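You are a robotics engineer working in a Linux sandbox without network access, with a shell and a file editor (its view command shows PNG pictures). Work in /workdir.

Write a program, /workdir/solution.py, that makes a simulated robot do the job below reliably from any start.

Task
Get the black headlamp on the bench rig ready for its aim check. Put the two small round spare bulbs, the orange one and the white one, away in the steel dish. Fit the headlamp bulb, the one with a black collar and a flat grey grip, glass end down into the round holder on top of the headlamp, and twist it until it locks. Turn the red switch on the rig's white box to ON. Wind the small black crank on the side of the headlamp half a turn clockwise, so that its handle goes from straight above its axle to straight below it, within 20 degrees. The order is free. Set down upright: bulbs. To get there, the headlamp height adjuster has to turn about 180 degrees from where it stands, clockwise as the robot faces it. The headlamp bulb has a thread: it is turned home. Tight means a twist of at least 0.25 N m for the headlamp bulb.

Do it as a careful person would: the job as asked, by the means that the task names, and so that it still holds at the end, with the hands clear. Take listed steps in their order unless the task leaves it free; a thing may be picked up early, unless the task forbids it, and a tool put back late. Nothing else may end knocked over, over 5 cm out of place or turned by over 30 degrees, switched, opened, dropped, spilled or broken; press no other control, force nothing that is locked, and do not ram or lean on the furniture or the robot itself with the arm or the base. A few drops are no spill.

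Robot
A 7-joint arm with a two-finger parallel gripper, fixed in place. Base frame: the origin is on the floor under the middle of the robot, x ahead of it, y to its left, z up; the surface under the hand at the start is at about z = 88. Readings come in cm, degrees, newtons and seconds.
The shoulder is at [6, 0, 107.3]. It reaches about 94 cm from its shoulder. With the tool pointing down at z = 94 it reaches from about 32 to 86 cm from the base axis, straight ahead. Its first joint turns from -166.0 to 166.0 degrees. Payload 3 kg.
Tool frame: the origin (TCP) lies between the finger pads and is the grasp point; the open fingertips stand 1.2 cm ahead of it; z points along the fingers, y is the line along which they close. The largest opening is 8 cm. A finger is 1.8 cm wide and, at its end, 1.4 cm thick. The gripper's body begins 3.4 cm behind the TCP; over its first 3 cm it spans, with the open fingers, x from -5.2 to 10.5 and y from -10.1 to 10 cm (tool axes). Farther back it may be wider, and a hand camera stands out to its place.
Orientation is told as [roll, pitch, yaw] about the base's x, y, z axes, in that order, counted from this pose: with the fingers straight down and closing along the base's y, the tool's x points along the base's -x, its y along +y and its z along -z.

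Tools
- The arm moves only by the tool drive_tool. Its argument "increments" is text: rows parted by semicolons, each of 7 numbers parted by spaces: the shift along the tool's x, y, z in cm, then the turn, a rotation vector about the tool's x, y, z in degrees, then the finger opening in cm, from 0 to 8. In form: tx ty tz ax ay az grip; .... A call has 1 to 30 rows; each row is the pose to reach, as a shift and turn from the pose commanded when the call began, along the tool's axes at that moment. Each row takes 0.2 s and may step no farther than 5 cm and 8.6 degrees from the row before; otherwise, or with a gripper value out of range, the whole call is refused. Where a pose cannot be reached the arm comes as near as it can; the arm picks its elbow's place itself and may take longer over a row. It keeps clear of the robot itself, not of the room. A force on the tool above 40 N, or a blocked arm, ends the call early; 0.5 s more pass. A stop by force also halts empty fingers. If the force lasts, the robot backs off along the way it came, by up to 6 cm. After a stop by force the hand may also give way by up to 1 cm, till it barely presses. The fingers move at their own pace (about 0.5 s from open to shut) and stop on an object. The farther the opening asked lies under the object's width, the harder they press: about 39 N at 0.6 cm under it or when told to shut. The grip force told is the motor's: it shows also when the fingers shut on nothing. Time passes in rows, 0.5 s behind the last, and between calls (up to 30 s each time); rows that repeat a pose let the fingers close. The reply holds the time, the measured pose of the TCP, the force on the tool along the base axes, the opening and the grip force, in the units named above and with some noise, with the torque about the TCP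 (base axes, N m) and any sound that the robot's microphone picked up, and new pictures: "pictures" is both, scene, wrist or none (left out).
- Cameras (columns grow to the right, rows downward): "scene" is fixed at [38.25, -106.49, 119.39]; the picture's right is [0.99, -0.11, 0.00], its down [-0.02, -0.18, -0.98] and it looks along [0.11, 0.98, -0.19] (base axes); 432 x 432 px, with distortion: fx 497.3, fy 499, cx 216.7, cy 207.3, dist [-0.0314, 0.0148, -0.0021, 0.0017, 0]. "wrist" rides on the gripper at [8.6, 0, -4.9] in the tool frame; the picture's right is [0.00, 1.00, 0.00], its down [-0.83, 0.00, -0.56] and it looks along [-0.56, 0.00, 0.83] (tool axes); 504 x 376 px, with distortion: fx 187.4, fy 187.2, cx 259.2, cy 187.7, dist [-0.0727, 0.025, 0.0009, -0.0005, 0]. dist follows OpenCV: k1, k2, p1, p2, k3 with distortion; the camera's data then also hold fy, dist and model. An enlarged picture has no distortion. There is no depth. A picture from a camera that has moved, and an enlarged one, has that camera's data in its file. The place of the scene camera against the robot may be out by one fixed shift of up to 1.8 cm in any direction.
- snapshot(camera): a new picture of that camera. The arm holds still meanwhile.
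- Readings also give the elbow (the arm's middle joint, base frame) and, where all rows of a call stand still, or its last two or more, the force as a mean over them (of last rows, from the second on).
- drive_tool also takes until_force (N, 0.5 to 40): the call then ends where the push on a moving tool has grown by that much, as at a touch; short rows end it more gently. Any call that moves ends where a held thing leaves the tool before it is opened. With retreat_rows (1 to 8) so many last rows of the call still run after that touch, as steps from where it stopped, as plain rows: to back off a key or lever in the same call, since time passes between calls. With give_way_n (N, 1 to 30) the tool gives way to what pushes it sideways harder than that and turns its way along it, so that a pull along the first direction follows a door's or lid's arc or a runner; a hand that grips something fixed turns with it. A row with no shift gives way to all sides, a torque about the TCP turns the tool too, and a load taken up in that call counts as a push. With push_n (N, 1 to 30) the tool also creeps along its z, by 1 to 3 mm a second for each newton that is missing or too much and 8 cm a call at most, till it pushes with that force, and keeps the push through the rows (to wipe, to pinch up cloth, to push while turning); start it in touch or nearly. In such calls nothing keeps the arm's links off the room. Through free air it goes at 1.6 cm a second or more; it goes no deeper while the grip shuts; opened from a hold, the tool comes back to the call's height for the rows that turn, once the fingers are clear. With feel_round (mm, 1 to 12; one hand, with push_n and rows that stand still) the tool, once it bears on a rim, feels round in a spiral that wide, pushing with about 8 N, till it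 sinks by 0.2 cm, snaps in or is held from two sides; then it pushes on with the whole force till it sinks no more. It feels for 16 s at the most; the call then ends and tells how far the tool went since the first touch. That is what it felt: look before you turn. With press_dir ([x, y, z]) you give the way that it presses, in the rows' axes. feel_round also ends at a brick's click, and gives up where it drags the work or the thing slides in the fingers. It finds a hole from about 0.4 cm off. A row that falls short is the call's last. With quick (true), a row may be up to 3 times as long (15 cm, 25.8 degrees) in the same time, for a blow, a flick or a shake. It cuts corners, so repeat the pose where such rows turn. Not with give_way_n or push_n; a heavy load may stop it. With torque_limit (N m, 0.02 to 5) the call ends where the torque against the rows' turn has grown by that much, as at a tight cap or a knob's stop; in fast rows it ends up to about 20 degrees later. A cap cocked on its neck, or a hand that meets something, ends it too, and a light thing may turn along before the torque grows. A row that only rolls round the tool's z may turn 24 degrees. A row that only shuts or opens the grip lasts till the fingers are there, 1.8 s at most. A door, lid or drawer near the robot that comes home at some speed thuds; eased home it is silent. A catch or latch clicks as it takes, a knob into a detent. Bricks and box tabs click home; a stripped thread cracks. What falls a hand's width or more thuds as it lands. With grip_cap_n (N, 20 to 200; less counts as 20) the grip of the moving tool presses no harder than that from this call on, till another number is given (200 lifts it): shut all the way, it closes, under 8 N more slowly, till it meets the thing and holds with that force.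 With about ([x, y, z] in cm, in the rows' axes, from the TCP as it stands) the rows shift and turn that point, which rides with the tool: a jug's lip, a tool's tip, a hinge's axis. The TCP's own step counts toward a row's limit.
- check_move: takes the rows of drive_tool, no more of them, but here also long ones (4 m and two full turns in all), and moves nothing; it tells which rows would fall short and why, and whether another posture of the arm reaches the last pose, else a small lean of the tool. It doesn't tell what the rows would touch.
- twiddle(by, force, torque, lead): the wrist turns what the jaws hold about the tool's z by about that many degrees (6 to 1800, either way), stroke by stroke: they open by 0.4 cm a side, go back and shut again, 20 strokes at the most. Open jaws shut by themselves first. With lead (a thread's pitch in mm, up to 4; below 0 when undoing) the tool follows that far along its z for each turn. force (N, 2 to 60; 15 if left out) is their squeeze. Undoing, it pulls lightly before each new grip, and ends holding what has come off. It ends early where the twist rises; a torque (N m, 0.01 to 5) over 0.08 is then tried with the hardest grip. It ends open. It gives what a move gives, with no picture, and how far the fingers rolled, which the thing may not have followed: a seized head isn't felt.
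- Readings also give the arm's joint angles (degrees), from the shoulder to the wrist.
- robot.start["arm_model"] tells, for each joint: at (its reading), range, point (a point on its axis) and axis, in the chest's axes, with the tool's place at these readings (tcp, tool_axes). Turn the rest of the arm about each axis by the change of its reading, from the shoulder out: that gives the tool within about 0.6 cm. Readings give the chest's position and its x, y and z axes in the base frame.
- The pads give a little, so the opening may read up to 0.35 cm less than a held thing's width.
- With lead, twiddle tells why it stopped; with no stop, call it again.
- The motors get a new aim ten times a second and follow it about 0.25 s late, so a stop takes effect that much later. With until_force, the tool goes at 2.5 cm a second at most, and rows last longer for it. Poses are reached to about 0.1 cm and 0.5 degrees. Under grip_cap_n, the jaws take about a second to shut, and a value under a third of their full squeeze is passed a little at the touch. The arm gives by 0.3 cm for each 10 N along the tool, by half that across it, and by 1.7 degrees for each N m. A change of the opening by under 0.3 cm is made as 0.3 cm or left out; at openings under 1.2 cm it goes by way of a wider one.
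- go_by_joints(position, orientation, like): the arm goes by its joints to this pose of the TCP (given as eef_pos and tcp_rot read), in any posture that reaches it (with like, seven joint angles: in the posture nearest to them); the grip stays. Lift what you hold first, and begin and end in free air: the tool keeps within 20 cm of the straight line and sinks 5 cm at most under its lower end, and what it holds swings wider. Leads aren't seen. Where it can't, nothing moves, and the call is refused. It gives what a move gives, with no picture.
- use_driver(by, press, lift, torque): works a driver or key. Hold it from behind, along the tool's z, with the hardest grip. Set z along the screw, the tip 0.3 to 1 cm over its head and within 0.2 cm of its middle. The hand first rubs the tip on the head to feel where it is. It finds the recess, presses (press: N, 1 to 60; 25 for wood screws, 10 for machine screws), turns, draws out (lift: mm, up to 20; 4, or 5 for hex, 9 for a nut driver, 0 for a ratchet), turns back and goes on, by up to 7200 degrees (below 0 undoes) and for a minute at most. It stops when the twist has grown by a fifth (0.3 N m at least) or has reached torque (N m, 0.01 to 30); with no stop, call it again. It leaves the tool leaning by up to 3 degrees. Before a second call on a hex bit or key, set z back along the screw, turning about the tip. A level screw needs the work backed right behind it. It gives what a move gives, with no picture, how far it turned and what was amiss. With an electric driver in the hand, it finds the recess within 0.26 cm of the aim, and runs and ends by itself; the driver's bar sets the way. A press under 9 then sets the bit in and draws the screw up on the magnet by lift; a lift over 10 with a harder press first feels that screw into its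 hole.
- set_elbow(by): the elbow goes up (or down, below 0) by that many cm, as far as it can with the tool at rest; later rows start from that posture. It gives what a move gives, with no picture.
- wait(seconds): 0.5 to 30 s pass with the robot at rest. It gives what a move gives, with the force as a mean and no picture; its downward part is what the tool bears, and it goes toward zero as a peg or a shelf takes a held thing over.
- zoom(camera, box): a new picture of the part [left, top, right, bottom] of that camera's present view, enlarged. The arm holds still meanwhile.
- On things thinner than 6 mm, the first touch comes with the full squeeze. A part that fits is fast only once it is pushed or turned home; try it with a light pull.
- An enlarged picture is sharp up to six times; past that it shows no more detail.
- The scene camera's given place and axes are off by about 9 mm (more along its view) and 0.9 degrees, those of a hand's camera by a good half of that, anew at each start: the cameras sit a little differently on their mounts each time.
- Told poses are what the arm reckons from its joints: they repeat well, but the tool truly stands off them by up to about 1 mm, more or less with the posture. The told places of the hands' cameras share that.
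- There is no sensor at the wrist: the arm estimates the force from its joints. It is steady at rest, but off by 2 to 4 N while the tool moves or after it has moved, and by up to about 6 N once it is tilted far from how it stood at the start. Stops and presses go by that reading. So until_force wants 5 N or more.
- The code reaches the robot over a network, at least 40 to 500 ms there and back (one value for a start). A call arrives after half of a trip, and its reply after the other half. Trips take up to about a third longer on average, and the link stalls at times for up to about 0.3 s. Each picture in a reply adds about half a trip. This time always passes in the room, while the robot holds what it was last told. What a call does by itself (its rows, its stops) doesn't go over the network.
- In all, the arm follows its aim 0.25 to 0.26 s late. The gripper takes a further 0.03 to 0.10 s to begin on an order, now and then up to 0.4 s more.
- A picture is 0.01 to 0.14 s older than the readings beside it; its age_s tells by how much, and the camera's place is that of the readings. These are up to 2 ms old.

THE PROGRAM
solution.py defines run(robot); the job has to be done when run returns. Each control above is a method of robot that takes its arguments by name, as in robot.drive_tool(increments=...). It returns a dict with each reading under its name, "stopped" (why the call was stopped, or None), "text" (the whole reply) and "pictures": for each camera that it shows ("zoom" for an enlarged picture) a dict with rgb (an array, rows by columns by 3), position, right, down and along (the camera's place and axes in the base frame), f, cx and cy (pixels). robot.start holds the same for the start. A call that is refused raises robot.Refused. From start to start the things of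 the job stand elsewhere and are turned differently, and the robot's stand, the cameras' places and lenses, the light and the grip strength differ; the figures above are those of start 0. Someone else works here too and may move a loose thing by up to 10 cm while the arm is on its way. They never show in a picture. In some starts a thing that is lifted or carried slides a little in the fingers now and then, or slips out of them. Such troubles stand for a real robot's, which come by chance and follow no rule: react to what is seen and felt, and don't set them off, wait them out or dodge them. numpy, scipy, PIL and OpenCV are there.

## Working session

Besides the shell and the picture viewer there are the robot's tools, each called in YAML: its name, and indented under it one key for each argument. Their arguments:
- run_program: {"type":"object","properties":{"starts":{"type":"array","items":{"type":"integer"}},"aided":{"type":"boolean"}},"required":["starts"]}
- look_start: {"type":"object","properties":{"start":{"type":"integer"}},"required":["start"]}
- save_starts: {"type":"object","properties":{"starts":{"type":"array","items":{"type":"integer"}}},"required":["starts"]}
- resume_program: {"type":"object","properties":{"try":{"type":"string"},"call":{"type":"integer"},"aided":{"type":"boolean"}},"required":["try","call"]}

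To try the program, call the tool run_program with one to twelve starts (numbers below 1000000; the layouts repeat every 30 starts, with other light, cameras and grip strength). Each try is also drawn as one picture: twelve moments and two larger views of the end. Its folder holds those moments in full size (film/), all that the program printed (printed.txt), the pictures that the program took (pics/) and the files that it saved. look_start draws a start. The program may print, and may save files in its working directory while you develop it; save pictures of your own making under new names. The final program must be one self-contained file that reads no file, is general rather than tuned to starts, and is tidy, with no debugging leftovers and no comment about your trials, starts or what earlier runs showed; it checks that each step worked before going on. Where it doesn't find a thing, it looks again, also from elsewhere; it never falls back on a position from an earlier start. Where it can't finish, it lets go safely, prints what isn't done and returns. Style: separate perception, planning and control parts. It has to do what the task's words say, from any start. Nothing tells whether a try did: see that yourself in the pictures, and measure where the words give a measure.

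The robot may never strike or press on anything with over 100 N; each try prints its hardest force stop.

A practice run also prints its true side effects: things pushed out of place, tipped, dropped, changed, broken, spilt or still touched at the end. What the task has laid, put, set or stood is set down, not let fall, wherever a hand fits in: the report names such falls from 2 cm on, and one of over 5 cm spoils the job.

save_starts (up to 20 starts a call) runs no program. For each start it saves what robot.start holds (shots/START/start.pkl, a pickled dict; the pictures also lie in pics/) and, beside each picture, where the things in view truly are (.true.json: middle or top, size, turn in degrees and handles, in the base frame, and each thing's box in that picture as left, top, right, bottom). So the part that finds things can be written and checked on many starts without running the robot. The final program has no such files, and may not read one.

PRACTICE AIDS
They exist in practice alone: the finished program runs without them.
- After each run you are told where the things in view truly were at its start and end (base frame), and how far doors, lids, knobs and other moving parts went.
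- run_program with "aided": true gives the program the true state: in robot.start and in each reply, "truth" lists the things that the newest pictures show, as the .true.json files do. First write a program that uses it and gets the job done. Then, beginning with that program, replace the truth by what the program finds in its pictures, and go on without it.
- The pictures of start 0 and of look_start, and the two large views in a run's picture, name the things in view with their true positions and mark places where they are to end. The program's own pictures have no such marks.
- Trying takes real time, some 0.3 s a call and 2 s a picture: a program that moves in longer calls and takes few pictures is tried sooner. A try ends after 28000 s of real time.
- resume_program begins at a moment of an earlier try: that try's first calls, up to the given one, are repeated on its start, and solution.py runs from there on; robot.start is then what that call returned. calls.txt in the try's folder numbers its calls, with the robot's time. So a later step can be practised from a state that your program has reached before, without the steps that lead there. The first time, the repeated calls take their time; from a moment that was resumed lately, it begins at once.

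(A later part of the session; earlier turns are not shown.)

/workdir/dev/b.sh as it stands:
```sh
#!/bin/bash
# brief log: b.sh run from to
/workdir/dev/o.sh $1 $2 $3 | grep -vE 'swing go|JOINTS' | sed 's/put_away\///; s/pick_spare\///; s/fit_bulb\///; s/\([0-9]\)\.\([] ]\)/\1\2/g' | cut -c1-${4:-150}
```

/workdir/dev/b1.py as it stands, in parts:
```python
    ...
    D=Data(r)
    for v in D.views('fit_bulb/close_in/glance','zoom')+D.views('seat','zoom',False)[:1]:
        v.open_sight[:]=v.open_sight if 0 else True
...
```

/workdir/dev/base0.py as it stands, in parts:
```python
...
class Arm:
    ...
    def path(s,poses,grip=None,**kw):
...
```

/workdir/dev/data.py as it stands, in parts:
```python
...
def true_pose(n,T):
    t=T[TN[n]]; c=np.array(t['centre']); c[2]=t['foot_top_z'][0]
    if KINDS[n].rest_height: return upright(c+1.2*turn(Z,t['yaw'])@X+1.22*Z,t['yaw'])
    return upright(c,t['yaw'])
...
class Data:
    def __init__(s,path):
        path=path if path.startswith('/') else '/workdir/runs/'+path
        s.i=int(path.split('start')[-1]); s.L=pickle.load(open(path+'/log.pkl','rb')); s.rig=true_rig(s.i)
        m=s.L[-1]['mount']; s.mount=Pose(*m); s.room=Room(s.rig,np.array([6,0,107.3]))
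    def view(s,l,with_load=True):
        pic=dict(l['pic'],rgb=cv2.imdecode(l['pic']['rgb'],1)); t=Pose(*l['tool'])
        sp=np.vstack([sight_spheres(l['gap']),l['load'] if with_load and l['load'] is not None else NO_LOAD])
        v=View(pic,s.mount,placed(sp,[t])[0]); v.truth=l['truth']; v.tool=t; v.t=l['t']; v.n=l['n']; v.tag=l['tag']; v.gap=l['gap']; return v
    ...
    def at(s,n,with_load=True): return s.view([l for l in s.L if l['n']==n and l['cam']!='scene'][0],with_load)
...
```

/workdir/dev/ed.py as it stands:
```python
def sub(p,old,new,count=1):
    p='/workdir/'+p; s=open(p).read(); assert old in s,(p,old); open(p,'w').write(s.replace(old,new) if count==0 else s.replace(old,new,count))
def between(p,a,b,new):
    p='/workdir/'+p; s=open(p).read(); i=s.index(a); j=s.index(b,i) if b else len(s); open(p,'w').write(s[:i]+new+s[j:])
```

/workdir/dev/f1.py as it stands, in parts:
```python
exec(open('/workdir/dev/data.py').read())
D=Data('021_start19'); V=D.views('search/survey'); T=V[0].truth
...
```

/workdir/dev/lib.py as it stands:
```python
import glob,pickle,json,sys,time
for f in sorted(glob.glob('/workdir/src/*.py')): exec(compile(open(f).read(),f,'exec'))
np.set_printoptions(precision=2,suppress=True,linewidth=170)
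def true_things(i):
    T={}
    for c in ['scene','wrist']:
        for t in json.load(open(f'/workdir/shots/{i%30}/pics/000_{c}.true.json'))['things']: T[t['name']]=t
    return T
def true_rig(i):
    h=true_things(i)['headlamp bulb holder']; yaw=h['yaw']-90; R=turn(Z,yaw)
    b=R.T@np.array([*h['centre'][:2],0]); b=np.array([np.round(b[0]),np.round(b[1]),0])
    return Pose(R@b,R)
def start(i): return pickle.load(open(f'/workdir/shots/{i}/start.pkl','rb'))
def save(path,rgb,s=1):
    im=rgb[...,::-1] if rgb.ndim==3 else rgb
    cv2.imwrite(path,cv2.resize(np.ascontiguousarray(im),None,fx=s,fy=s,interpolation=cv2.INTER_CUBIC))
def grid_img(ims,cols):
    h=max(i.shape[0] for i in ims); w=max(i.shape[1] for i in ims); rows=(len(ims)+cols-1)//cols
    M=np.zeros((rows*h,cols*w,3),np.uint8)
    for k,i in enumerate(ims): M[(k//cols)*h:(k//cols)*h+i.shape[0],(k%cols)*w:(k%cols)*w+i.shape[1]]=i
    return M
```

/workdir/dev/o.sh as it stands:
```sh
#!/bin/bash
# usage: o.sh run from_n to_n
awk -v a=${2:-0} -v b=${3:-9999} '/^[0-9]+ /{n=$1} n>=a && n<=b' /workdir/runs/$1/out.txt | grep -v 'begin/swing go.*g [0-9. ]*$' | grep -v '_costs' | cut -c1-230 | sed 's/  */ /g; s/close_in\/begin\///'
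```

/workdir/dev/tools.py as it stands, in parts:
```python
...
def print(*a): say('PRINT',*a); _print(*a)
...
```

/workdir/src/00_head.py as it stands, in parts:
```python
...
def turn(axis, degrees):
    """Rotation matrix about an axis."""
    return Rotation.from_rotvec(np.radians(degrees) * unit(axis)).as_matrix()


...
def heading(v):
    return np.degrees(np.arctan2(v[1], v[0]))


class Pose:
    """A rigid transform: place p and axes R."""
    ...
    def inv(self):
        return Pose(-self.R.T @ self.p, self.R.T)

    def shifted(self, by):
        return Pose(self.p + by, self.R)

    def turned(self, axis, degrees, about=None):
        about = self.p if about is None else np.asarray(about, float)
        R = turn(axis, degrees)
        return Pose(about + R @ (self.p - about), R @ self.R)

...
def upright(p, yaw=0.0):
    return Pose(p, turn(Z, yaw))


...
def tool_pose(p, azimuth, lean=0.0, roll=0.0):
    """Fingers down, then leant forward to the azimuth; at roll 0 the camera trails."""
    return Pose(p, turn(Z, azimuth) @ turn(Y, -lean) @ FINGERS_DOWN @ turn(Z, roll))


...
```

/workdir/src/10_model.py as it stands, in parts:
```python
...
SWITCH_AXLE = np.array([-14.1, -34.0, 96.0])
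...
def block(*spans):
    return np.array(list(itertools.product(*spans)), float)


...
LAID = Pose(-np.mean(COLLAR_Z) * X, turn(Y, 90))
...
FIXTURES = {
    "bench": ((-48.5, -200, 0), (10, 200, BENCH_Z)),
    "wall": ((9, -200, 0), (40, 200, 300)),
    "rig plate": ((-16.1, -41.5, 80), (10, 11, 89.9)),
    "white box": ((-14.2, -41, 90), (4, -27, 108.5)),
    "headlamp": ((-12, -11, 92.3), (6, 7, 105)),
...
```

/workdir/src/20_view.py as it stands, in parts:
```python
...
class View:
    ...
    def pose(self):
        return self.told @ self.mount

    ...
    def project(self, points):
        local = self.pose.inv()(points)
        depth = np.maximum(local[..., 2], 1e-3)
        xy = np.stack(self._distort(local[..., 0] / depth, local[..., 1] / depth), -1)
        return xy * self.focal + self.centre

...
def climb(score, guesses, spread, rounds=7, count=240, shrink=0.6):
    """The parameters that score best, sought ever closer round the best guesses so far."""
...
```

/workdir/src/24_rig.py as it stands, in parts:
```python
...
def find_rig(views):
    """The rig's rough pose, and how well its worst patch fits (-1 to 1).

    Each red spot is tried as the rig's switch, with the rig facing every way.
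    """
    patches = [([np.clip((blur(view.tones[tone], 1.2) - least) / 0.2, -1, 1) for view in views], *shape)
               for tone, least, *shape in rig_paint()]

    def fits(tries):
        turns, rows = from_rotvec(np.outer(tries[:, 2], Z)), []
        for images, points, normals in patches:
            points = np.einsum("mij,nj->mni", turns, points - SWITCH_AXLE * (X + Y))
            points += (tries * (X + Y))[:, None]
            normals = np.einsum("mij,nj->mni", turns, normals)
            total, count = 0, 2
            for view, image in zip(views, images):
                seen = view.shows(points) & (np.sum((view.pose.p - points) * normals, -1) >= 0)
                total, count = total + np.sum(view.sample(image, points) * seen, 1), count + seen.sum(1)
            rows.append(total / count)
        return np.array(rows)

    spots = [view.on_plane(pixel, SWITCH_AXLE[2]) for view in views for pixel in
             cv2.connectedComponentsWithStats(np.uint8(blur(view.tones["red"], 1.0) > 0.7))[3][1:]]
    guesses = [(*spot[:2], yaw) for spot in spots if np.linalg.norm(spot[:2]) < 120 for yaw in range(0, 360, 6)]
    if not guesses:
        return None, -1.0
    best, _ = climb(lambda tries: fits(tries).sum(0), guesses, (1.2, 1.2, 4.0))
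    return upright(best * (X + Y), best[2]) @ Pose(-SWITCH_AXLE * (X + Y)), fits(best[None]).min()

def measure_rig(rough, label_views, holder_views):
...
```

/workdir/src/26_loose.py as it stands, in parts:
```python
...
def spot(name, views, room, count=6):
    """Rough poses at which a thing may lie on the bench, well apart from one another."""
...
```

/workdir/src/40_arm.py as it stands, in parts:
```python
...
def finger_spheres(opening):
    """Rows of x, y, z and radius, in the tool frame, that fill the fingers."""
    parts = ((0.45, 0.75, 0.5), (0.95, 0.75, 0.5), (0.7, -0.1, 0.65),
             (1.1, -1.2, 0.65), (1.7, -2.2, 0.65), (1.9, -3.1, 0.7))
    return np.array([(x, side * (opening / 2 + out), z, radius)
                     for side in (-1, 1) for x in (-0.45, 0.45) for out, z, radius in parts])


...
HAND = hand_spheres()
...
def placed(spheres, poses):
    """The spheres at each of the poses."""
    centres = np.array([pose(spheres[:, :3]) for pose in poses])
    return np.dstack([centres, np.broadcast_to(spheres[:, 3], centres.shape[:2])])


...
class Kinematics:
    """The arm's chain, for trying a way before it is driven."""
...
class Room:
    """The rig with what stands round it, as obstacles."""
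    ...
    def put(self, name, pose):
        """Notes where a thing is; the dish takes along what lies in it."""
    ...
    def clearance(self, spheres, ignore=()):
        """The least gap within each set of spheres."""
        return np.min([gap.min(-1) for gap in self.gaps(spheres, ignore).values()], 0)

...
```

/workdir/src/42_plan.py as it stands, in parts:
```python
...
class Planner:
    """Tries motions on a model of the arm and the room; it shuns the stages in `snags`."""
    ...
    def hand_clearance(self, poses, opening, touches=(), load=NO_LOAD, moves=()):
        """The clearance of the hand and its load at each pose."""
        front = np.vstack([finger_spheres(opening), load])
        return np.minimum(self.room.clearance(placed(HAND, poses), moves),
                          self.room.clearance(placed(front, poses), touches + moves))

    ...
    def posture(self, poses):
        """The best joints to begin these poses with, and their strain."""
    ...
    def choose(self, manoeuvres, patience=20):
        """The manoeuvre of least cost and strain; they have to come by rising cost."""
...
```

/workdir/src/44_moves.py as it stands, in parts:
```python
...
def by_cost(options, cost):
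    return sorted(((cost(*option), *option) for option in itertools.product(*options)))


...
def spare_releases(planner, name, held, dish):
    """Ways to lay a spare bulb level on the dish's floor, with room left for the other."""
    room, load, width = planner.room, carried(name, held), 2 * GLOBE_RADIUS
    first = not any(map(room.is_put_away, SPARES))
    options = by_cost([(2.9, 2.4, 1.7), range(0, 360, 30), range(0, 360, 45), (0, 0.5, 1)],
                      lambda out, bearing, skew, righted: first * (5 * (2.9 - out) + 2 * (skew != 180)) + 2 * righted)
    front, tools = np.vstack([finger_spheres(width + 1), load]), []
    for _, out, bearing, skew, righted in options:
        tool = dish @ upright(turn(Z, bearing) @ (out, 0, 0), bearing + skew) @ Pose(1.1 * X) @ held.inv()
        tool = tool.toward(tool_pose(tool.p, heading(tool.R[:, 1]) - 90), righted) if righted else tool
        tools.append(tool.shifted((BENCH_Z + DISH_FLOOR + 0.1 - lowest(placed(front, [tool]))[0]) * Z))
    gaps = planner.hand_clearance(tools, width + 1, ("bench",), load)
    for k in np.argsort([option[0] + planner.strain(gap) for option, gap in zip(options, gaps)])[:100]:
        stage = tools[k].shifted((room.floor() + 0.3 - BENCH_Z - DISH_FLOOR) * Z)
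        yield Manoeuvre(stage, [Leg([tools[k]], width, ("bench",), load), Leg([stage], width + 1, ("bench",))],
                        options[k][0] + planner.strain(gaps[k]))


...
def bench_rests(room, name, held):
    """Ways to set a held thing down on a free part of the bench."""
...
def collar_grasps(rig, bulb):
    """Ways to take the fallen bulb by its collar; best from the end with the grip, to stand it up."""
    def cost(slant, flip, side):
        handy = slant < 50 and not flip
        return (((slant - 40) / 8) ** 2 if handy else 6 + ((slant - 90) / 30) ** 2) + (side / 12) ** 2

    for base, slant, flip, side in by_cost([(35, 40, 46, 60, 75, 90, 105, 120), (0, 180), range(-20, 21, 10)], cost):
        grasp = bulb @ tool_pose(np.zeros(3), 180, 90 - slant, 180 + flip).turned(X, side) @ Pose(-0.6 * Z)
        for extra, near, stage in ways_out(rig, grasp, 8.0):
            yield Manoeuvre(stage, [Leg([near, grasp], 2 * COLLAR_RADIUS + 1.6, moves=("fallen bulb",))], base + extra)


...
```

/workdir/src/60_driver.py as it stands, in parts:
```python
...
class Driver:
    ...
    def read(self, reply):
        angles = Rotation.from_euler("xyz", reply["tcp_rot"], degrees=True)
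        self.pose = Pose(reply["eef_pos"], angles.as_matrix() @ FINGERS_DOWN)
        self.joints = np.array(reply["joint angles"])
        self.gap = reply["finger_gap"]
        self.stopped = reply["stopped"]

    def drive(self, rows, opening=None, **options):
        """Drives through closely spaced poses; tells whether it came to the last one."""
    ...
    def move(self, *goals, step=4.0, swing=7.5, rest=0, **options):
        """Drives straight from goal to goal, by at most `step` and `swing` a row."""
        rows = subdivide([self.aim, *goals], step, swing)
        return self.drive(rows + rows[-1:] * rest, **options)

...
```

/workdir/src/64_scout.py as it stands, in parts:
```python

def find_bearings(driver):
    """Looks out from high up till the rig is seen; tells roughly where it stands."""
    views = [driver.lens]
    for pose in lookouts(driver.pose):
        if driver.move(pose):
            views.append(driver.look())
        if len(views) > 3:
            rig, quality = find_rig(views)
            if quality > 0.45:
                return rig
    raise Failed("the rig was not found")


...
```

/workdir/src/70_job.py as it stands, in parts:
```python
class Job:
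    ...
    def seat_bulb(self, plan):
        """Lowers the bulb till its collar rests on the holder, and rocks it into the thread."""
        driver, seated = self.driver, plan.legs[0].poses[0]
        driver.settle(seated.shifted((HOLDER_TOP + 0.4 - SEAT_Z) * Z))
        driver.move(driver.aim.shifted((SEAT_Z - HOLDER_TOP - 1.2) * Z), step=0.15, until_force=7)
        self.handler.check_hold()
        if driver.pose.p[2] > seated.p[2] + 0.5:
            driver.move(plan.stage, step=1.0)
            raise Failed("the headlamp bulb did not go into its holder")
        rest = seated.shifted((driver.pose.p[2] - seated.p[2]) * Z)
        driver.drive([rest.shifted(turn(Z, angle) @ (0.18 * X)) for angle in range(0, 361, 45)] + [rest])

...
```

View /tmp/a.png

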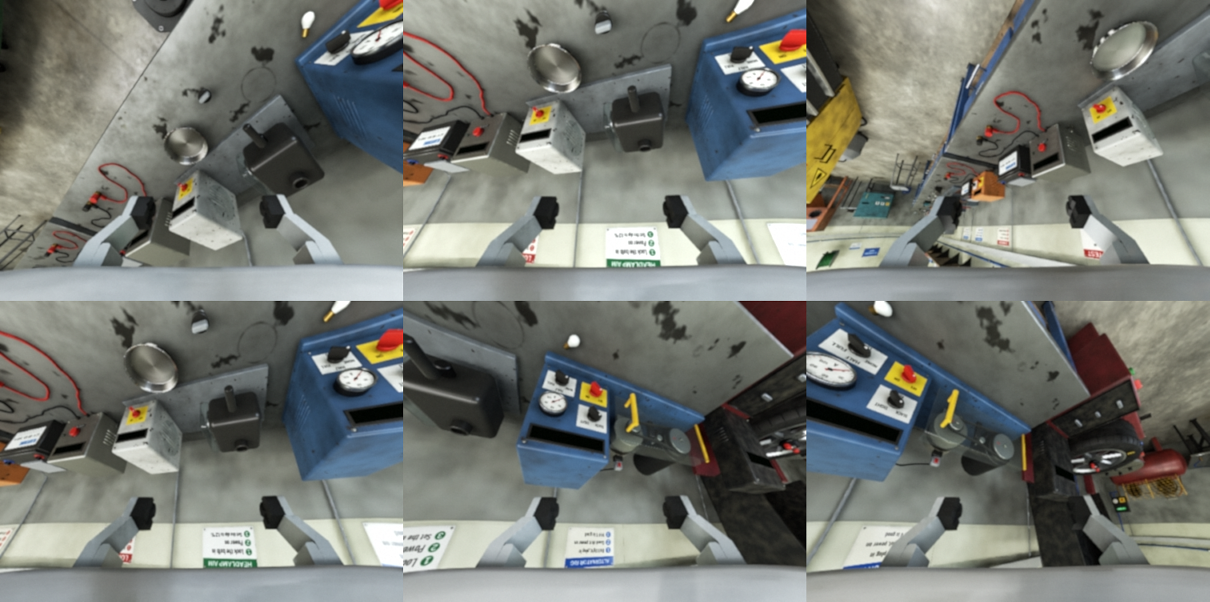

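```bash
cd /workdir; cat > /tmp/t1.py <<'E'
exec(open('/workdir/dev/data.py').read())
src=open('/workdir/src/24_rig.py').read().replace("fits(best[None]).min()","fits(best[None])[:,0]").replace("if np.linalg.norm(spot[:2]) < 120","if np.linalg.norm(spot[:2]) < 120 and np.linalg.norm((spot-EXCL)[:2])>EXR")
exec(src)
runs=sorted(glob.glob('/workdir/runs/02[0-5]_start*'))+sorted(glob.glob('/workdir/runs/01[5-9]_start*'))
seen=set(); k=int(sys.argv[1]); n=0
for r in runs:
    i=int(r.split('start')[-1])
    if i in seen or not os.path.exists(r+'/log.pkl'): continue
    seen.add(i); n+=1
    if n%2!=k: continue
    try:
        D=Data(r); D.mount=Pose()
        V=[D.view(l) for l in D.L if l['cam']=='wrist' and ('find_bearings' in l['tag'] or l['n']==0)][:4]
    except Exception as e: print(i,'skip',e); continue
    EXCL=D.rig(SWITCH_AXLE); EXR=-1
    rig,q=find_rig(V); E=D.rig.inv()@rig
    EXR=12; r2,q2=find_rig(V)
    E2=r2 and D.rig.inv()@r2
    print(i,len(V),'%.1f %.0f'%(np.linalg.norm(E.p),heading(E.R[:,0])),q,'%.2f'%q.mean(),'| false',E2 and E2.p.round(0),np.array(q2),'%.2f'%np.mean(q2),flush=True)
E
(OMP_NUM_THREADS=1 timeout 550 python3 /tmp/t1.py 0 > /tmp/o0 2>&1 &  OMP_NUM_THREADS=1 timeout 550 python3 /tmp/t1.py 1 > /tmp/o1 2>&1; wait); cat /tmp/o0 /tmp/o1 | sed 's/  */ /g; s/0\./\./g'
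```

```text
3 4 .3 -1 [.86 .89 .92 .79 .87 .82] .86 | false [-6. 7. .] [ .85 .87 -.06 .82 .5 . ] .50
42 4 .8 -0 [.89 .92 .92 .85 .88 .78] .87 | false [-76. 69. .] [ .69 .71 .13 .56 -.41 . ] .28
8 4 .6 -2 [.9 .9 .9 .82 .95 . ] .74 | false [ -3. -104. .] [ .08 .58 .44 .82 .6 -.96] .26
16 4 2.3 2 [.9 .9 .9 .82 .82 . ] .72 | false [ -25. -101. .] [-.08 .8 .5 .63 .31 -.97] .20
19 4 .3 1 [.9 .9 .9 .82 .69 . ] .70 | false [ -4. -59. .] [-.63 .87 .39 .82 .71 -.78] .23
22 4 .4 -1 [.92 .92 .92 .86 .79 .9 ] .88 | false [-52. 56. .] [.5 .6 .6 .6 . . ] .38
24 4 1.4 -1 [.91 .91 .91 .82 .95 . ] .75 | false [ -2. -61. .] [-.27 .79 .48 .61 .44 -.97] .18
29 4 .4 -1 [.9 .9 .9 .82 .96 . ] .75 | false [ -8. -46. .] [-.2 .68 .51 .78 .37 -.79] .23
62 4 .4 1 [.66 .82 .83 .67 .94 .77] .78 | false [-18. 7. .] [ .35 .9 -.03 .82 .26 . ] .38
71 4 1.0 1 [.89 .9 .9 .82 .74 . ] .71 | false [ -4. -64. .] [-.52 .91 .45 .69 .54 -.94] .19
75 4 2.3 -3 [.38 .88 .84 .81 .9 .71] .76 | false [-19. -8. .] [-.44 .8 .79 -.14 -.03 .75] .29
81 4 .3 -0 [.8 .92 .92 .82 .9 .77] .86 | false [-52. 5. .] [.25 .75 .75 .75 . . ] .42
88 4 .6 -1 [.72 .8 .86 .72 .89 .7 ] .78 | false [-91. 55. .] [.86 .86 .86 .75 . . ] .55
25 4 1.0 0 [.7 .75 .75 .59 .89 .61] .71 | false [-22. 7. .] [.43 .9 .03 .58 .19 . ] .35
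31 4 .9 -2 [.9 .9 .9 .82 .9 . ] .74 | false [ -3. -105. .] [-.18 .9 .62 .64 .56 -.91] .27
55 4 .8 -0 [.7 .73 .83 .63 .95 .79] .77 | false [-26. 71. .] [.09 .82 .23 .82 .12 . ] .35
10 4 .4 1 [.62 .64 .8 .6 .88 .71] .71 | false [-15. 71. .] [.68 .9 .02 .82 .37 . ] .46
4 4 .2 -0 [.87 .87 .89 .75 .9 .8 ] .85 | false [-81. 27. .] [.71 .71 .71 .6 . . ] .46
6 4 1.0 0 [.9 .92 .92 .84 .96 .83] .90 | false [-32. 72. .] [-.14 .67 .65 .6 . . ] .30
14 4 .8 0 [.83 .79 .91 .74 .88 .8 ] .83 | false [-12. 7. .] [.71 .9 .05 .8 .85 . ] .55
18 4 1.4 -5 [.86 .91 .91 .81 .73 .5 ] .79 | false [-23. -8. .] [-.64 .79 .56 -.39 .13 .69] .19
20 4 1.2 1 [.92 .92 .92 .86 .81 .5 ] .82 | false [-98. 23. .] [ .67 .75 .75 .6 -.33 . ] .41
23 4 .6 -0 [.76 .69 .84 .64 .91 .74] .76 | false [-86. 47. .] [.86 .75 .75 .75 . . ] .52
27 4 .3 -0 [.92 .92 .92 .85 .9 .89] .90 | false [-19. -1. .] [-.91 .91 .7 -.01 .09 .86] .27
60 4 1.0 1 [.7 .78 .78 .45 .72 .58] .67 | false [-42. 101. .] [.72 .67 .66 .5 .8 . ] .56
69 4 .5 2 [.35 .75 .92 .61 .82 .83] .71 | false [-34. 67. .] [.79 .8 .8 .75 . . ] .52
73 4 2.8 -3 [.87 .9 .9 .81 .74 . ] .70 | false [ -32. -104. .] [ .05 .43 .22 .72 .67 -.96] .19
77 4 .8 -0 [.86 .87 .88 .75 .87 .72] .82 | false [-88. 43. .] [.81 .82 .82 .79 . . ] .54
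86 4 1.2 -0 [.76 .74 .92 .75 .86 .88] .82 | false [-2. 71. .] [.17 .87 .61 .81 . . ] .41
0 4 .4 1 [.92 .92 .92 .85 .92 .86] .90 | false [-36. 71. .] [. .71 .54 .6 . . ] .31
7 4 .7 0 [.91 .92 .92 .86 .92 .77] .88 | false [-32. 7. .] [.16 .78 .78 .75 . . ] .41
5 4 3.0 -5 [.89 .91 .91 .82 .94 .87] .89 | false [-13. 7. .] [.49 .8 .32 .25 .73 . ] .43
```

```bash
cd /workdir; grep -E 'PRINT|NOTE (head|fallen)|set_down|HELD|left the tool|take/set_f' runs/025_start62/out.txt | sed 's/  */ /g; s/fit_bulb\///; s/stand_bulb\///; s/free_the_hand\///; s/\([0-9]\)\.\([] ]\)/\1\2/g; s/ T \[[^]]*\]//' | cut -c1-150 | head -90
```

```text
 NOTE headlamp bulb [-31.95 -5.14 88 ] 91 err [0.13 0.03 0 ] 1 tilt 0 q ['h0.62', 'h0.44', 'f0.42']
 NOTE headlamp bulb [-31.98 -5.13 88 ] 89 err [ 0.12 -0 0 ] -1 tilt 0 q ['h0.61']
45 78s take/set_fingers dr [-32.01 -5.09 93.47] az89 l20 F [-0 2 1] g 1.21 28.4
46 79s take/back_out dr [-32.03 -5.13 98.79] az89 l20 F [-1 -1 -1] g 0.0 21.8 stopped in row 6: the held thing left the tool; the commanded pose is no
PRINT Trying to fit the headlamp bulb: the headlamp bulb slipped out of the fingers.
 NOTE headlamp bulb [-28.39 1.86 89.92] 86 FALLEN err [ 0.1 -0 -0.08] pitch -1 tilt 90 q ['f0.39']
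 NOTE fallen bulb [-28.49 1.79 89.92] 86 FALLEN err [ 0.08 -0.11 -0.08] pitch -1 tilt 90 q ['f0.46']
62 102s pick_up/take/set_fingers dr [-28.46 2.24 90.4 ] az86 l45 F [-0 1 0] g 3.82 28.1
65 113s lay_aside/set_down dr [-32.96 10.45 90.46] az90 l44 F [0 2 1] g 3.78 27.0 stopped in row 30: the force on the tool changed by as much as was a
66 114s lay_aside/set_down dr [-32.96 10.45 90.46] az90 l44 F [0 2 1] g 3.78 26.8
67 115s lay_aside/set_down/release/set_fingers dr [-32.96 10.45 90.46] az90 l44 F [0 2 1] g 5.89 0.0
68 117s lay_aside/set_down dr [-33.08 10.41 97.53] az90 l44 F [ 1 1 -1] g 5.89 0.0
 NOTE headlamp bulb None None q []
 NOTE headlamp bulb [-31.21 10.23 89.94] 3 FALLEN err [ 0.81 0.95 -0.06] pitch 16 tilt 90 q ['f0.40']
 NOTE headlamp bulb [-32.3 10.05 89.94] 88 FALLEN err [ 0.15 0.05 -0.06] pitch -6 tilt 90 q ['f0.54']
 NOTE fallen bulb [-32.38 10.02 89.95] 90 FALLEN err [ 0.12 -0.02 -0.05] pitch -5 tilt 90 q ['f0.57']
104 170s pick_up/take/set_fingers dr [-32.37 10.54 90.31] az90 l55 F [1 0 0] g 3.9 27.9
109 186s lay_aside/set_down dr [-32.53 9.99 91.67] az180 l40 F [-4 1 10] g 3.86 27.1
110 186s lay_aside/set_down dr [-32.52 9.99 91.66] az180 l40 F [-4 1 10] g 3.86 27.0
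111 187s lay_aside/set_down dr [-32.5 9.99 91.67] az180 l40 F [-1 1 1] g 3.86 27.1
112 189s lay_aside/set_down/release/set_fingers dr [-32.5 9.99 91.67] az180 l40 F [-2 1 1] g 5.97 0.1
113 191s lay_aside/set_down dr [-32.57 10 98.84] az180 l40 F [-1 -1 2] g 5.97 0.0
 NOTE headlamp bulb [-33.08 9.94 88 ] -38 err [-0.07 0.08 0 ] -0 tilt 0 q ['h0.57']
 NOTE headlamp bulb [-33.06 9.96 88 ] -37 err [-0.07 0.06 0 ] 1 tilt 0 q ['h0.64']
126 212s take/set_fingers dr [-33.05 9.98 93.47] az-37 l20 F [-0 2 0] g 1.21 28.3
127 214s take/back_out dr [-33.11 10.01 100.49] az-37 l20 F [ 0 1 -0] g 0.0 21.8 stopped in row 8: the held thing left the tool; the commanded pose is
PRINT Trying to fit the headlamp bulb: the headlamp bulb slipped out of the fingers.
 NOTE headlamp bulb [-26.19 3.15 89.97] -32 FALLEN err [ 0.05 -0.04 -0.03] pitch -1 tilt 90 q ['f0.48']
 NOTE fallen bulb [-26.17 3.11 89.96] -32 FALLEN err [ 0.1 -0.05 -0.04] pitch 0 tilt 90 q ['f0.47', 'f0.47']
142 234s pick_up/take/set_fingers dr [-26.34 3.16 90.6 ] az-32 l15 F [-1 2 -2] g 3.82 28.0
147 250s lay_aside/set_down dr [-32.93 9.84 90.59] az90 l15 F [-1 0 8] g 3.82 27.7
148 251s lay_aside/set_down dr [-32.92 9.84 90.59] az90 l15 F [-0 0 8] g 3.82 27.9
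149 252s lay_aside/set_down dr [-32.92 9.84 90.59] az90 l15 F [1 0 1] g 3.82 28.6
150 253s lay_aside/set_down/release/set_fingers dr [-32.91 9.85 90.63] az90 l15 F [1 1 0] g 5.93 0.0
151 255s lay_aside/set_down dr [-32.95 9.86 97.76] az90 l15 F [-1 0 -1] g 5.93 0.0
 NOTE headlamp bulb [-34.81 9.81 89.93] 88 FALLEN err [ 0.15 0.01 -0.07] pitch -6 tilt 90 q ['f0.49']
 NOTE fallen bulb [-34.99 9.72 89.94] 90 FALLEN err [ 0.08 -0.17 -0.06] pitch 0 tilt 90 q ['f0.57']
162 274s pick_up/take/set_fingers dr [-35.01 10.17 90.37] az90 l44 F [-1 -0 -1] g 3.86 28.5
165 286s lay_aside/set_down dr [-33.01 10.43 90.37] az90 l44 F [-3 -2 10] g 3.86 28.3
166 287s lay_aside/set_down dr [-33.01 10.44 90.37] az90 l44 F [-3 -2 10] g 3.86 28.1
167 288s lay_aside/set_down dr [-33.01 10.44 90.37] az90 l44 F [-1 -1 1] g 3.86 28.3
168 289s lay_aside/set_down/release/set_fingers dr [-33.01 10.44 90.37] az90 l44 F [-1 -1 1] g 5.89 0.0
169 291s lay_aside/set_down dr [-33.08 10.42 97.55] az90 l44 F [1 1 2] g 5.89 0.1
 NOTE headlamp bulb [-34.08 10.06 89.96] 89 FALLEN err [ 0.09 0.01 -0.04] pitch -3 tilt 90 q ['f0.44']
 NOTE fallen bulb [-34.15 10 89.96] 90 FALLEN err [ 0.08 -0.09 -0.04] pitch 0 tilt 90 q ['f0.54']
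181 309s pick_up/take/set_fingers dr [-34.17 10.46 90.37] az90 l44 F [-1 2 2] g 3.86 28.0
185 322s lay_aside/set_down dr [-33.04 10.56 90.4 ] az90 l44 F [-3 0 10] g 3.86 28.2
186 323s lay_aside/set_down dr [-33.03 10.57 90.4 ] az90 l44 F [-3 0 9] g 3.86 27.8
187 325s lay_aside/set_down dr [-33.05 10.58 90.46] az90 l44 F [ 0 -1 2] g 3.86 28.3
188 326s lay_aside/set_down/release/set_fingers dr [-33.05 10.58 90.46] az90 l44 F [ 0 -1 2] g 5.97 0.0
189 328s lay_aside/set_down dr [-33.02 10.44 97.56] az90 l44 F [ 1 1 -1] g 5.97 0.0
 NOTE headlamp bulb [-34.35 10.24 89.95] 87 FALLEN err [0.07 0.04 0.05] pitch -4 tilt 90 q ['f0.47']
 NOTE fallen bulb [-34.44 10.17 89.94] 89 FALLEN err [ 0.06 -0.07 0.04] pitch 0 tilt 90 q ['f0.54']
201 347s pick_up/take/set_fingers dr [-34.43 10.63 90.38] az89 l44 F [-1 1 0] g 3.78 28.2
PRINT Trying to fit the headlamp bulb: the headlamp bulb does not stay standing.
205 360s lay_aside/set_down dr [-32.97 10.43 90.38] az90 l44 F [-1 -0 2] g 3.78 28.3 stopped in row 30: the force on the tool changed by as much as wa
206 361s lay_aside/set_down dr [-32.97 10.43 90.38] az90 l44 F [-1 -0 1] g 3.78 27.9
207 362s lay_aside/set_down/release/set_fingers dr [-32.98 10.42 90.38] az90 l44 F [-1 -1 1] g 5.89 0.1
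208 364s lay_aside/set_down dr [-33.03 10.51 97.52] az90 l44 F [-2 1 1] g 5.89 0.0
215 376s put_away/pick_up/take/set_fingers dr [-36.23 -0.37 89.58] az92 l0 F [ 1 -0 -0] g 2.38 16.8
220 388s put_away/set_down dr [-35 -21.59 90.97] az135 l0 F [-1 -0 4] g 2.38 16.6
221 389s put_away/set_down dr [-35.01 -21.58 90.97] az135 l0 F [-0 -0 -0] g 2.38 17.3
222 390s put_away/set_down/release/set_fingers dr [-35.01 -21.58 90.97] az135 l0 F [-0 -0 -0] g 3.47 0.0
223 392s put_away/set_down dr [-35.03 -21.57 96.88] az135 l0 F [-1 -0 0] g 3.47 0.1
237 413s put_away/pick_up/take/set_fingers dr [-38.72 27.48 89.54] az91 l0 F [1 0 2] g 2.38 16.6
245 430s put_away/set_down dr [-32.53 -24.2 91.01] az135 l0 F [-0 1 6] g 2.38 16.8
246 431s put_away/set_down dr [-32.53 -24.2 91.02] az135 l0 F [-0 -1 1] g 2.38 17.0
247 432s put_away/set_down/release/set_fingers dr [-32.53 -24.2 91.01] az135 l0 F [-0 -1 0] g 3.47 0.1
248 434s put_away/set_down dr [-32.6 -24.22 96.79] az135 l0 F [-0 -1 -0] g 3.47 0.1
 NOTE headlamp bulb [-32.91 10.11 89.94] 88 FALLEN err [0.08 0.07 0.04] pitch -5 tilt 90 q ['f0.47']
 NOTE fallen bulb [-33 10.06 89.95] 90 FALLEN err [ 0.05 -0.04 0.05] pitch -5 tilt 90 q ['f0.49', 'f0.48']
330 563s pick_up/take/set_fingers dr [-33.04 10.54 90.32] az90 l49 F [0 1 0] g 3.78 27.8
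333 575s lay_aside/set_down dr [-33.03 5.5 90.39] az90 l44 F [-1 1 0] g 3.78 27.8 stopped in row 30: the force on the tool changed by as much as was a
334 576s lay_aside/set_down dr [-33.03 5.5 90.39] az90 l44 F [-1 0 -0] g 3.78 28.1
335 577s lay_aside/set_down/release/set_fingers dr [-33.09 5.49 90.39] az90 l44 F [0 1 1] g 5.89 0.0
336 579s lay_aside/set_down dr [-33.15 5.42 97.5 ] az90 l44 F [-1 1 -2] g 5.89 0.1
 NOTE headlamp bulb [-32.92 5.3 89.94] 87 FALLEN err [ 0.16 0.04 -0.06] pitch -5 tilt 90 q ['f0.46']
 NOTE fallen bulb [-33.01 5.29 89.93] 90 FALLEN err [ 0.11 -0.03 -0.07] pitch -3 tilt 90 q ['f0.47', 'f0.47']
350 599s pick_up/take/set_fingers dr [-33.04 5.72 90.31] az90 l47 F [-3 1 1] g 3.78 28.1
353 610s lay_aside/set_down dr [-33.08 5.47 90.8 ] az90 l44 F [-0 1 1] g 3.78 27.2 stopped in row 30: the force on the tool changed by as much as was 
354 611s lay_aside/set_down dr [-33.08 5.47 90.8 ] az90 l44 F [-0 1 0] g 3.78 27.5
355 612s lay_aside/set_down/release/set_fingers dr [-33.09 5.43 90.79] az90 l44 F [ 0 1 -0] g 5.89 0.2
356 614s lay_aside/set_down dr [-33.06 5.3 97.42] az90 l44 F [ 0 -0 -1] g 5.89 0.1
 NOTE headlamp bulb [-32.61 5.25 89.95] 89 FALLEN err [ 0.12 0.03 -0.05] pitch -5 tilt 90 q ['f0.48']
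 NOTE fallen bulb [-32.74 5.25 89.95] 91 FALLEN err [ 0.03 -0.06 -0.05] pitch -3 tilt 90 q ['f0.48']
370 634s pick_up/take/set_fingers dr [-32.74 5.73 90.38] az91 l47 F [ 1 -0 0] g 3.86 28.4
373 644s lay_aside/set_down dr [-33.05 5.49 90.41] az90 l44 F [-3 0 6] g 3.86 27.5
374 645s lay_aside/set_down dr [-33.04 5.5 90.41] az90 l44 F [-3 0 6] g 3.86 27.8
375 646s lay_aside/set_down dr [-33.11 5.52 90.41] az90 l44 F [ 0 -0 -0] g 3.86 28.0
376 647s lay_aside/set_down/release/set_fingers dr [-33.11 5.52 90.4 ] az90 l44 F [ 0 -0 -0] g 5.97 0.1
```

```bash
cd /workdir; dev/b.sh 025_start62 156 166 | grep -E 'plan'; cat dev/k6.py | head -30; cat > /tmp/t2.py <<'E'
exec(open('/workdir/dev/data.py').read())
D=Data('025_start62'); st=start(2); arm=Kinematics(st); room=Room(D.rig,arm.shoulder); P=Planner(arm,room)
room.put('dish',D.rig@Pose((-33.9,-22.7,88)))
bulb=D.rig@upright((-35,9.7,89.96),90)
for slant in (30,35,40,43,46,50):
  for back in (0.6,0.3,0.9):
    g=bulb@tool_pose(np.zeros(3),180,90-slant,180)@Pose(-back*Z)
    c0=P.hand_clearance([g],5.5)[0]
    held=g.inv()@bulb
    t=D.rig@Pose((-33,5,88))@upright(np.zeros(3),0)@LAID.inv()@held.inv()
    gaps=room.gaps(placed(HAND,[t]))['bench'][0]
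    r=P.choose(bench_rests(room,'fallen bulb',held))
    print(slant,back,'grasp cl %.2f'%c0,'stand cl %.2f'%gaps.min(),HAND[gaps.argmin()],'best',r and round(r.cost,1))
E
python3 /tmp/t2.py
```

```text
 plan ['lay_aside', 'begin'] c10.1 cl1.4
exec(open('/workdir/dev/lib.py').read())
for i in map(int,sys.argv[1:]):
    st=start(i); arm=Kinematics(st); rig=true_rig(i); room=Room(rig,arm.shoulder); pl=Planner(arm,room)
    print('layout',i,rig.p,round(heading(rig.R[:,0])))
    for x,y in ((-33,5),(-23,-10)):
        row=[]
        for yaw in range(0,360,45):
            P=rig@upright((x,y,89.96),yaw); room.put('fallen bulb',P); m=pl.choose(collar_grasps(rig,P)); room.remove('fallen bulb')
            if m is None: row.append('--'); continue
            held=m.legs[0].poses[-1].inv()@P; r=pl.choose(bench_rests(room,'fallen bulb',held))
            row.append('%.0f/%s'%(m.cost,r and ('%.0f'%r.cost+('S' if (r.legs[0].poses[0]@held).R[2,0]>.9 else 'L'))))
        print('  ',x,y,row)
30 0.6 grasp cl -0.11 stand cl 3.26 [ 9.03 -0.8  -5.39  0.55] best 0.0
30 0.3 grasp cl -0.26 stand cl 3.00 [ 9.03 -0.8  -5.39  0.55] best 0.0
30 0.9 grasp cl 0.04 stand cl 3.52 [ 9.03 -0.8  -5.39  0.55] best 0.0
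35 0.6 grasp cl 0.50 stand cl 2.29 [10.36 -0.8  -6.28  0.55] best 0.0
35 0.3 grasp cl 0.33 stand cl 2.04 [10.36 -0.8  -6.28  0.55] best 0.0
35 0.9 grasp cl 0.67 stand cl 2.53 [10.36 -0.8  -6.28  0.55] best 0.0
40 0.6 grasp cl 1.02 stand cl 1.20 [10.36 -0.8  -6.28  0.55] best 0.4
40 0.3 grasp cl 0.83 stand cl 0.97 [10.36 -0.8  -6.28  0.55] best 1.1
40 0.9 grasp cl 1.21 stand cl 1.43 [10.36 -0.8  -6.28  0.55] best 0.1
43 0.6 grasp cl 1.03 stand cl 0.56 [10.36 -0.8  -6.28  0.55] best 3.6
43 0.3 grasp cl 0.82 stand cl 0.34 [10.36 -0.8  -6.28  0.55] best 5.4
43 0.9 grasp cl 1.23 stand cl 0.78 [10.36 -0.8  -6.28  0.55] best 2.1
46 0.6 grasp cl 1.04 stand cl -0.08 [10.36 -0.8  -6.28  0.55] best 10.0
46 0.3 grasp cl 0.82 stand cl -0.29 [10.36 -0.8  -6.28  0.55] best 10.0
46 0.9 grasp cl 1.26 stand cl 0.13 [10.36 -0.8  -6.28  0.55] best 10.0
50 0.6 grasp cl 1.06 stand cl -0.92 [10.36 -0.8  -6.28  0.55] best 10.0
50 0.3 grasp cl 0.83 stand cl -1.11 [10.36 -0.8  -6.28  0.55] best 10.0
50 0.9 grasp cl 1.29 stand cl -0.73 [10.36 -0.8  -6.28  0.55] best 10.0
```

```bash
cd /workdir; python3 - <<'E'
exec(open('/workdir/dev/ed.py').read())
sub('src/24_rig.py','''"""The rig's rough pose, and how well its worst patch fits (-1 to 1).''','''"""The rig's rough pose, and how well its patches fit (-1 to 1), the worst counting half.''')
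sub('src/24_rig.py','''    return upright(best * (X + Y), best[2]) @ Pose(-SWITCH_AXLE * (X + Y)), fits(best[None]).min()
''','''    scores = fits(best[None])
    return upright(best * (X + Y), best[2]) @ Pose(-SWITCH_AXLE * (X + Y)), (scores.mean() + scores.min()) / 2

''')
sub('src/64_scout.py','if quality > 0.45:','if quality > 0.39:')
sub('src/70_job.py','''        driver.drive([rest.shifted(turn(Z, angle) @ (0.18 * X)) for angle in range(0, 361, 45)] + [rest])''',
'''        circle = [rest.shifted(turn(Z, angle) @ (0.18 * X)) for angle in range(0, 361, 45)]
        driver.move(*circle, rest, step=0.1, until_force=15)''')
sub('src/44_moves.py','''handy = slant < 50 and not flip
        return (((slant - 40) / 8) ** 2 if handy else 6 + ((slant - 90) / 30) ** 2) + (side / 12) ** 2

    for base, slant, flip, side in by_cost([(35, 40, 46, 60,''','''handy = slant < 45 and not flip
        return (((slant - 39) / 8) ** 2 if handy else 12 + ((slant - 90) / 30) ** 2) + (side / 12) ** 2

    for base, slant, flip, side in by_cost([(35, 39, 42, 50, 60,''')
sub('src/44_moves.py','180 + flip).turned(X, side) @ Pose(-0.6 * Z)','180 + flip).turned(X, side) @ Pose(-0.7 * Z)')
sub('src/44_moves.py','''    """Ways to lay a spare bulb level on the dish's floor, with room left for the other."""''','''    """Ways to lay a spare bulb's globe on the dish's floor, with room left for the other bulb."""''')
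sub('src/44_moves.py','front, tools = np.vstack([finger_spheres(width + 1), load]), []','front, tools = np.vstack([finger_spheres(width + 1), load[:1]]), []')
E
timeout 500 python3 dev/k6.py 2 0 7 20 15
```

```text
layout 2 [61.52 54.45  0.  ] 45
   -33 5 ['12/10L', '12/10L', '1/0S', '1/2S', '12/10L', '1/0S', '1/0S', '12/10L']
   -23 -10 ['13/10L', '12/10L', '13/10L', '1/0S', '1/0S', '1/0S', '1/0S', '14/10L']
layout 0 [ 82. -15.   0.] 0
   -33 5 ['12/10L', '12/10L', '1/0S', '1/0S', '12/10L', '1/0S', '1/0S', '12/10L']
   -23 -10 ['13/10L', '12/10L', '13/10L', '1/0S', '1/0S', '1/0S', '1/0S', '14/10L']
layout 7 [68.59 54.45  0.  ] 45
   -33 5 ['12/10L', '12/10L', '1/0S', '1/0S', '12/10L', '1/0S', '1/0S', '12/10L']
   -23 -10 ['13/10L', '12/10L', '13/10L', '1/0S', '1/0S', '1/0S', '1/0S', '14/10L']
layout 20 [ 57.98 -65.05   0.  ] -45
   -33 5 ['12/10L', '12/10L', '1/0S', '1/0S', '12/10L', '1/0S', '1/0S', '12/10L']
   -23 -10 ['13/10L', '12/10L', '13/10L', '1/0S', '1/0S', '1/0S', '1/0S', '14/10L']
layout 15 [15. 77.  0.] 90
   -33 5 ['12/10L', '12/10L', '1/0S', '1/0S', '12/10L', '1/0S', '1/0S', '12/10L']
   -23 -10 ['13/10L', '12/10L', '13/10L', '1/0S', '1/0S', '1/0S', '1/0S', '14/10L']
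```

```bash
cd /workdir; ls runs | grep -E 'start(7|37|67)$'; cat > /tmp/t3.py <<'E'
exec(open('/workdir/dev/data.py').read())
st=start(7); arm=Kinematics(st); rig=true_rig(7); room=Room(rig,arm.shoulder); P=Planner(arm,room)
D=Data(sorted(glob.glob('/workdir/runs/*_start7'))[-1]); T=D.L[-1]['truth']
B=rig.inv()@true_pose('white bulb',T); print(B.p,heading(B.R[:,0]))
rng=np.random.default_rng(0)
for ytip,ztip in ((17.5,90.6),(17.0,90.4),(16.2,89.6),(15.5,88.8)):
  for op in (0,8):
    F=finger_spheres(op); tips=F[(F[:,2]>0.7)]
    def poses(tr):
        out=[]
        for x,az,lean,side,k in tr:
            p=tool_pose((0,0,0),az,lean)@Pose(R=turn(X,side))
            c=p(tips[:,:3]); c=c[np.argmin(c[:,2]-0.6*c[:,0]-0.3*c[:,1])]
            out.append(rig@p.shifted(np.array([x,ytip,ztip])-c))
        return out
    def merit(tr):
        g=P.hand_clearance(poses(tr),op,('bench',))
        return tr[:,0]+np.minimum(g-0.3,0)*30
    G=np.column_stack([rng.uniform(-14,-6,6000),rng.uniform(-180,180,6000),rng.uniform(-60,60,6000),rng.uniform(-45,45,6000),np.zeros(6000)])
    b,m=climb(merit,G,(1,10,8,8,0),16,300,0.8); p=poses([b])[0]
    gaps={k:round(float(v.min()),1) for k,v in room.gaps(placed(np.vstack([HAND,F]),[p])).items() if v.min()<0.8}
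    print(ytip,ztip,op,b[:4],'%.1f'%m,gaps,'strain %.1f'%P.posture([p])[1],flush=True)
E
timeout 550 python3 /tmp/t3.py
```

```text
007_start7
008_start7
018_start7
[-10.06  17.77  89.22] 177.0
17.5 90.6 0 [-16.26  98.19  38.8   36.63] -16.3 {'bench': 0.3, 'rig plate': 0.4, 'blue plate': 0.6, 'blue box': 0.3} strain 0.0
17.5 90.6 8 [-10.28 -51.59 -18.91 -25.43] -10.3 {'bench': -1.9, 'rig plate': 0.6, 'headlamp': 0.3, 'blue plate': 0.5, 'blue box': 0.3, 'blue controls': 0.3} strain 0.8
17.0 90.4 0 [-15.36  97.12  36.78  26.72] -15.4 {'bench': 0.3, 'rig plate': 0.3, 'headlamp': 0.3, 'blue plate': 0.5, 'blue box': 0.3} strain 0.0
17.0 90.4 8 [ -9.83 -51.44 -14.17 -24.69] -9.8 {'bench': -2.1, 'headlamp': 0.3, 'blue box': 0.3, 'blue controls': 0.3} strain 1.0
16.2 89.6 0 [-14.5  115.66  21.03  28.77] -14.5 {'bench': 0.2, 'rig plate': 0.3, 'headlamp': 0.4, 'blue box': 0.3} strain 1.0
16.2 89.6 8 [ -9.83 -52.46  -8.89 -21.5 ] -9.8 {'bench': -2.5, 'rig plate': 0.5, 'headlamp': 0.3, 'blue box': 0.4, 'blue controls': 0.3} strain 1.0
15.5 88.8 0 [-13.63 108.91  18.93  22.42] -13.6 {'bench': -0.4, 'rig plate': 0.3, 'headlamp': 0.3, 'blue box': 0.3} strain 1.0
15.5 88.8 8 [ -9.74 -52.57  -2.64 -18.51] -9.7 {'bench': -2.8, 'rig plate': 0.3, 'headlamp': 0.3, 'blue box': 0.3, 'blue controls': 0.3} strain 0.8
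```

```bash
cd /workdir; cat > /tmp/t3.py <<'E'
exec(open('/workdir/dev/data.py').read())
st=start(7); arm=Kinematics(st); rig=true_rig(7); room=Room(rig,arm.shoulder); P=Planner(arm,room)
rng=np.random.default_rng(0)
for ytip,ztip in ((17.7,90.95),(17.0,90.75),(16.1,89.6),(15.9,88.8),(17.7,89.3)):
    def poses(tr):
        out=[]
        for x,az,lean,side,op in tr:
            F=finger_spheres(np.clip(op,0,8)); tips=F[(F[:,2]>0.7)]
            p=tool_pose((0,0,0),az,lean)@Pose(R=turn(X,side))
            c=p(tips[:,:3]); c=c[np.argmin(-c[:,0]-0.5*c[:,1]+0.5*c[:,2])]
            out.append((rig@p.shifted(np.array([x,ytip,ztip])-c),F))
        return out
    def sph(tr): return np.array([placed(np.vstack([HAND,F]),[p])[0] for p,F in poses(tr)])
    def merit(tr): return tr[:,0]+np.minimum(room.clearance(sph(tr))-0.25,0)*30
    G=np.column_stack([rng.uniform(-16,-6,12000),rng.uniform(-180,180,12000),rng.uniform(-60,60,12000),rng.uniform(-45,45,12000),rng.uniform(2,10,12000)])
    b,m=climb(merit,G,(1,10,8,8,1),20,300,0.83); p=poses([b])[0][0]; S=sph([b])
    gaps={k:(round(float(v.min()),1),int(v.argmin())) for k,v in room.gaps(S).items() if v.min()<0.5}
    print(ytip,ztip,b,'%.1f'%m,gaps,'strain %.1f'%P.posture([p])[1],flush=True)
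print(len(HAND)); 
D=Data('018_start7'); 
print([(l['n'],l['tag'][-22:]) for l in D.L if l['cam']!='scene'][:30])
E
timeout 550 python3 /tmp/t3.py
```

```text
17.7 90.95 [-14.71 109.64  14.64  11.82   8.65] -14.7 {'bench': (0.3, 98), 'blue box': (0.3, 42)} strain 0.4
17.0 90.75 [-10.49 103.06  22.58   9.44   8.33] -10.5 {'bench': (0.4, 98), 'headlamp': (0.3, 76), 'blue box': (0.2, 42)} strain 1.2
16.1 89.6 [-10.62 100.79  15.41   3.57   9.01] -10.6 {'bench': (0.3, 98), 'headlamp': (0.3, 69), 'blue box': (0.3, 42)} strain 1.6
15.9 88.8 [-12.6  108.98  16.52   0.31   8.04] -12.6 {'bench': (0.2, 98), 'headlamp': (0.3, 62), 'blue box': (0.3, 42)} strain 1.2
17.7 89.3 [-15.22  94.07  32.84   0.2    8.12] -15.2 {'bench': (0.3, 98), 'headlamp': (0.3, 77), 'blue box': (0.3, 42)} strain 0.4
79
[(0, '__init__'), (2, 'find_bearings/look'), (4, 'find_bearings/look'), (6, 'find_bearings/look'), (8, 'set_up/survey/look'), (11, 'set_up/survey/look'), (13, 'set_up/survey/look'), (16, 'set_up/survey/look'), (19, 'set_up/survey/look'), (22, 'set_up/survey/look'), (25, 'set_up/survey/look'), (29, 'set_up/survey/look'), (31, 'et_up/close_up/enlarge'), (34, 'et_up/close_up/enlarge'), (38, 'et_up/close_up/enlarge'), (43, 'nce/close_look/enlarge'), (47, 't_away/pick_spare/rake'), (49, 't_away/pick_spare/rake'), (51, 't_away/pick_spare/rake'), (53, 't_away/pick_spare/rake'), (55, 't_away/pick_spare/rake'), (57, 't_away/pick_spare/rake'), (59, 't_away/pick_spare/rake'), (61, 't_away/pick_spare/rake'), (63, 't_away/pick_spare/rake'), (69, 'nce/close_look/enlarge'), (70, 'are/search/glance/look'), (71, 'nce/close_look/enlarge')]
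```

```bash
cd /workdir; cat > /tmp/t4.py <<'E'
exec(open('/workdir/dev/data.py').read())
D=Data('018_start7')
def boxes(v,s,names):
    im=cv2.resize(np.clip(255*(v.rgb/255.)**0.65,0,255).astype(np.uint8),None,fx=s,fy=s,interpolation=cv2.INTER_CUBIC)
    for n in names:
        lo,hi=map(np.array,FIXTURES[n]); C=block(*zip(lo,hi))
        for a,b in itertools.combinations(C,2):
            if (a!=b).sum()==1:
                P=D.rig(np.linspace(a,b,30)); ok=v.pose.inv()(P)[:,2]>2
                for uv in (v.project(P)[ok]+.5)*s-.5:
                    if np.abs(uv).max()<5000: cv2.circle(im,tuple(np.round(uv).astype(int).tolist()),1,(0,255,0),-1)
    return im
ims=[boxes(D.at(n),2,['headlamp','blue box','blue plate','rig plate'])[100:600,200:900] for n in (22,29,70)]+[cv2.resize(boxes(D.at(34),1,['headlamp']),(700,500))]
save('/tmp/a.png',grid_img(ims,2))
E
python3 /tmp/t4.py
```

```text
(no output)
```

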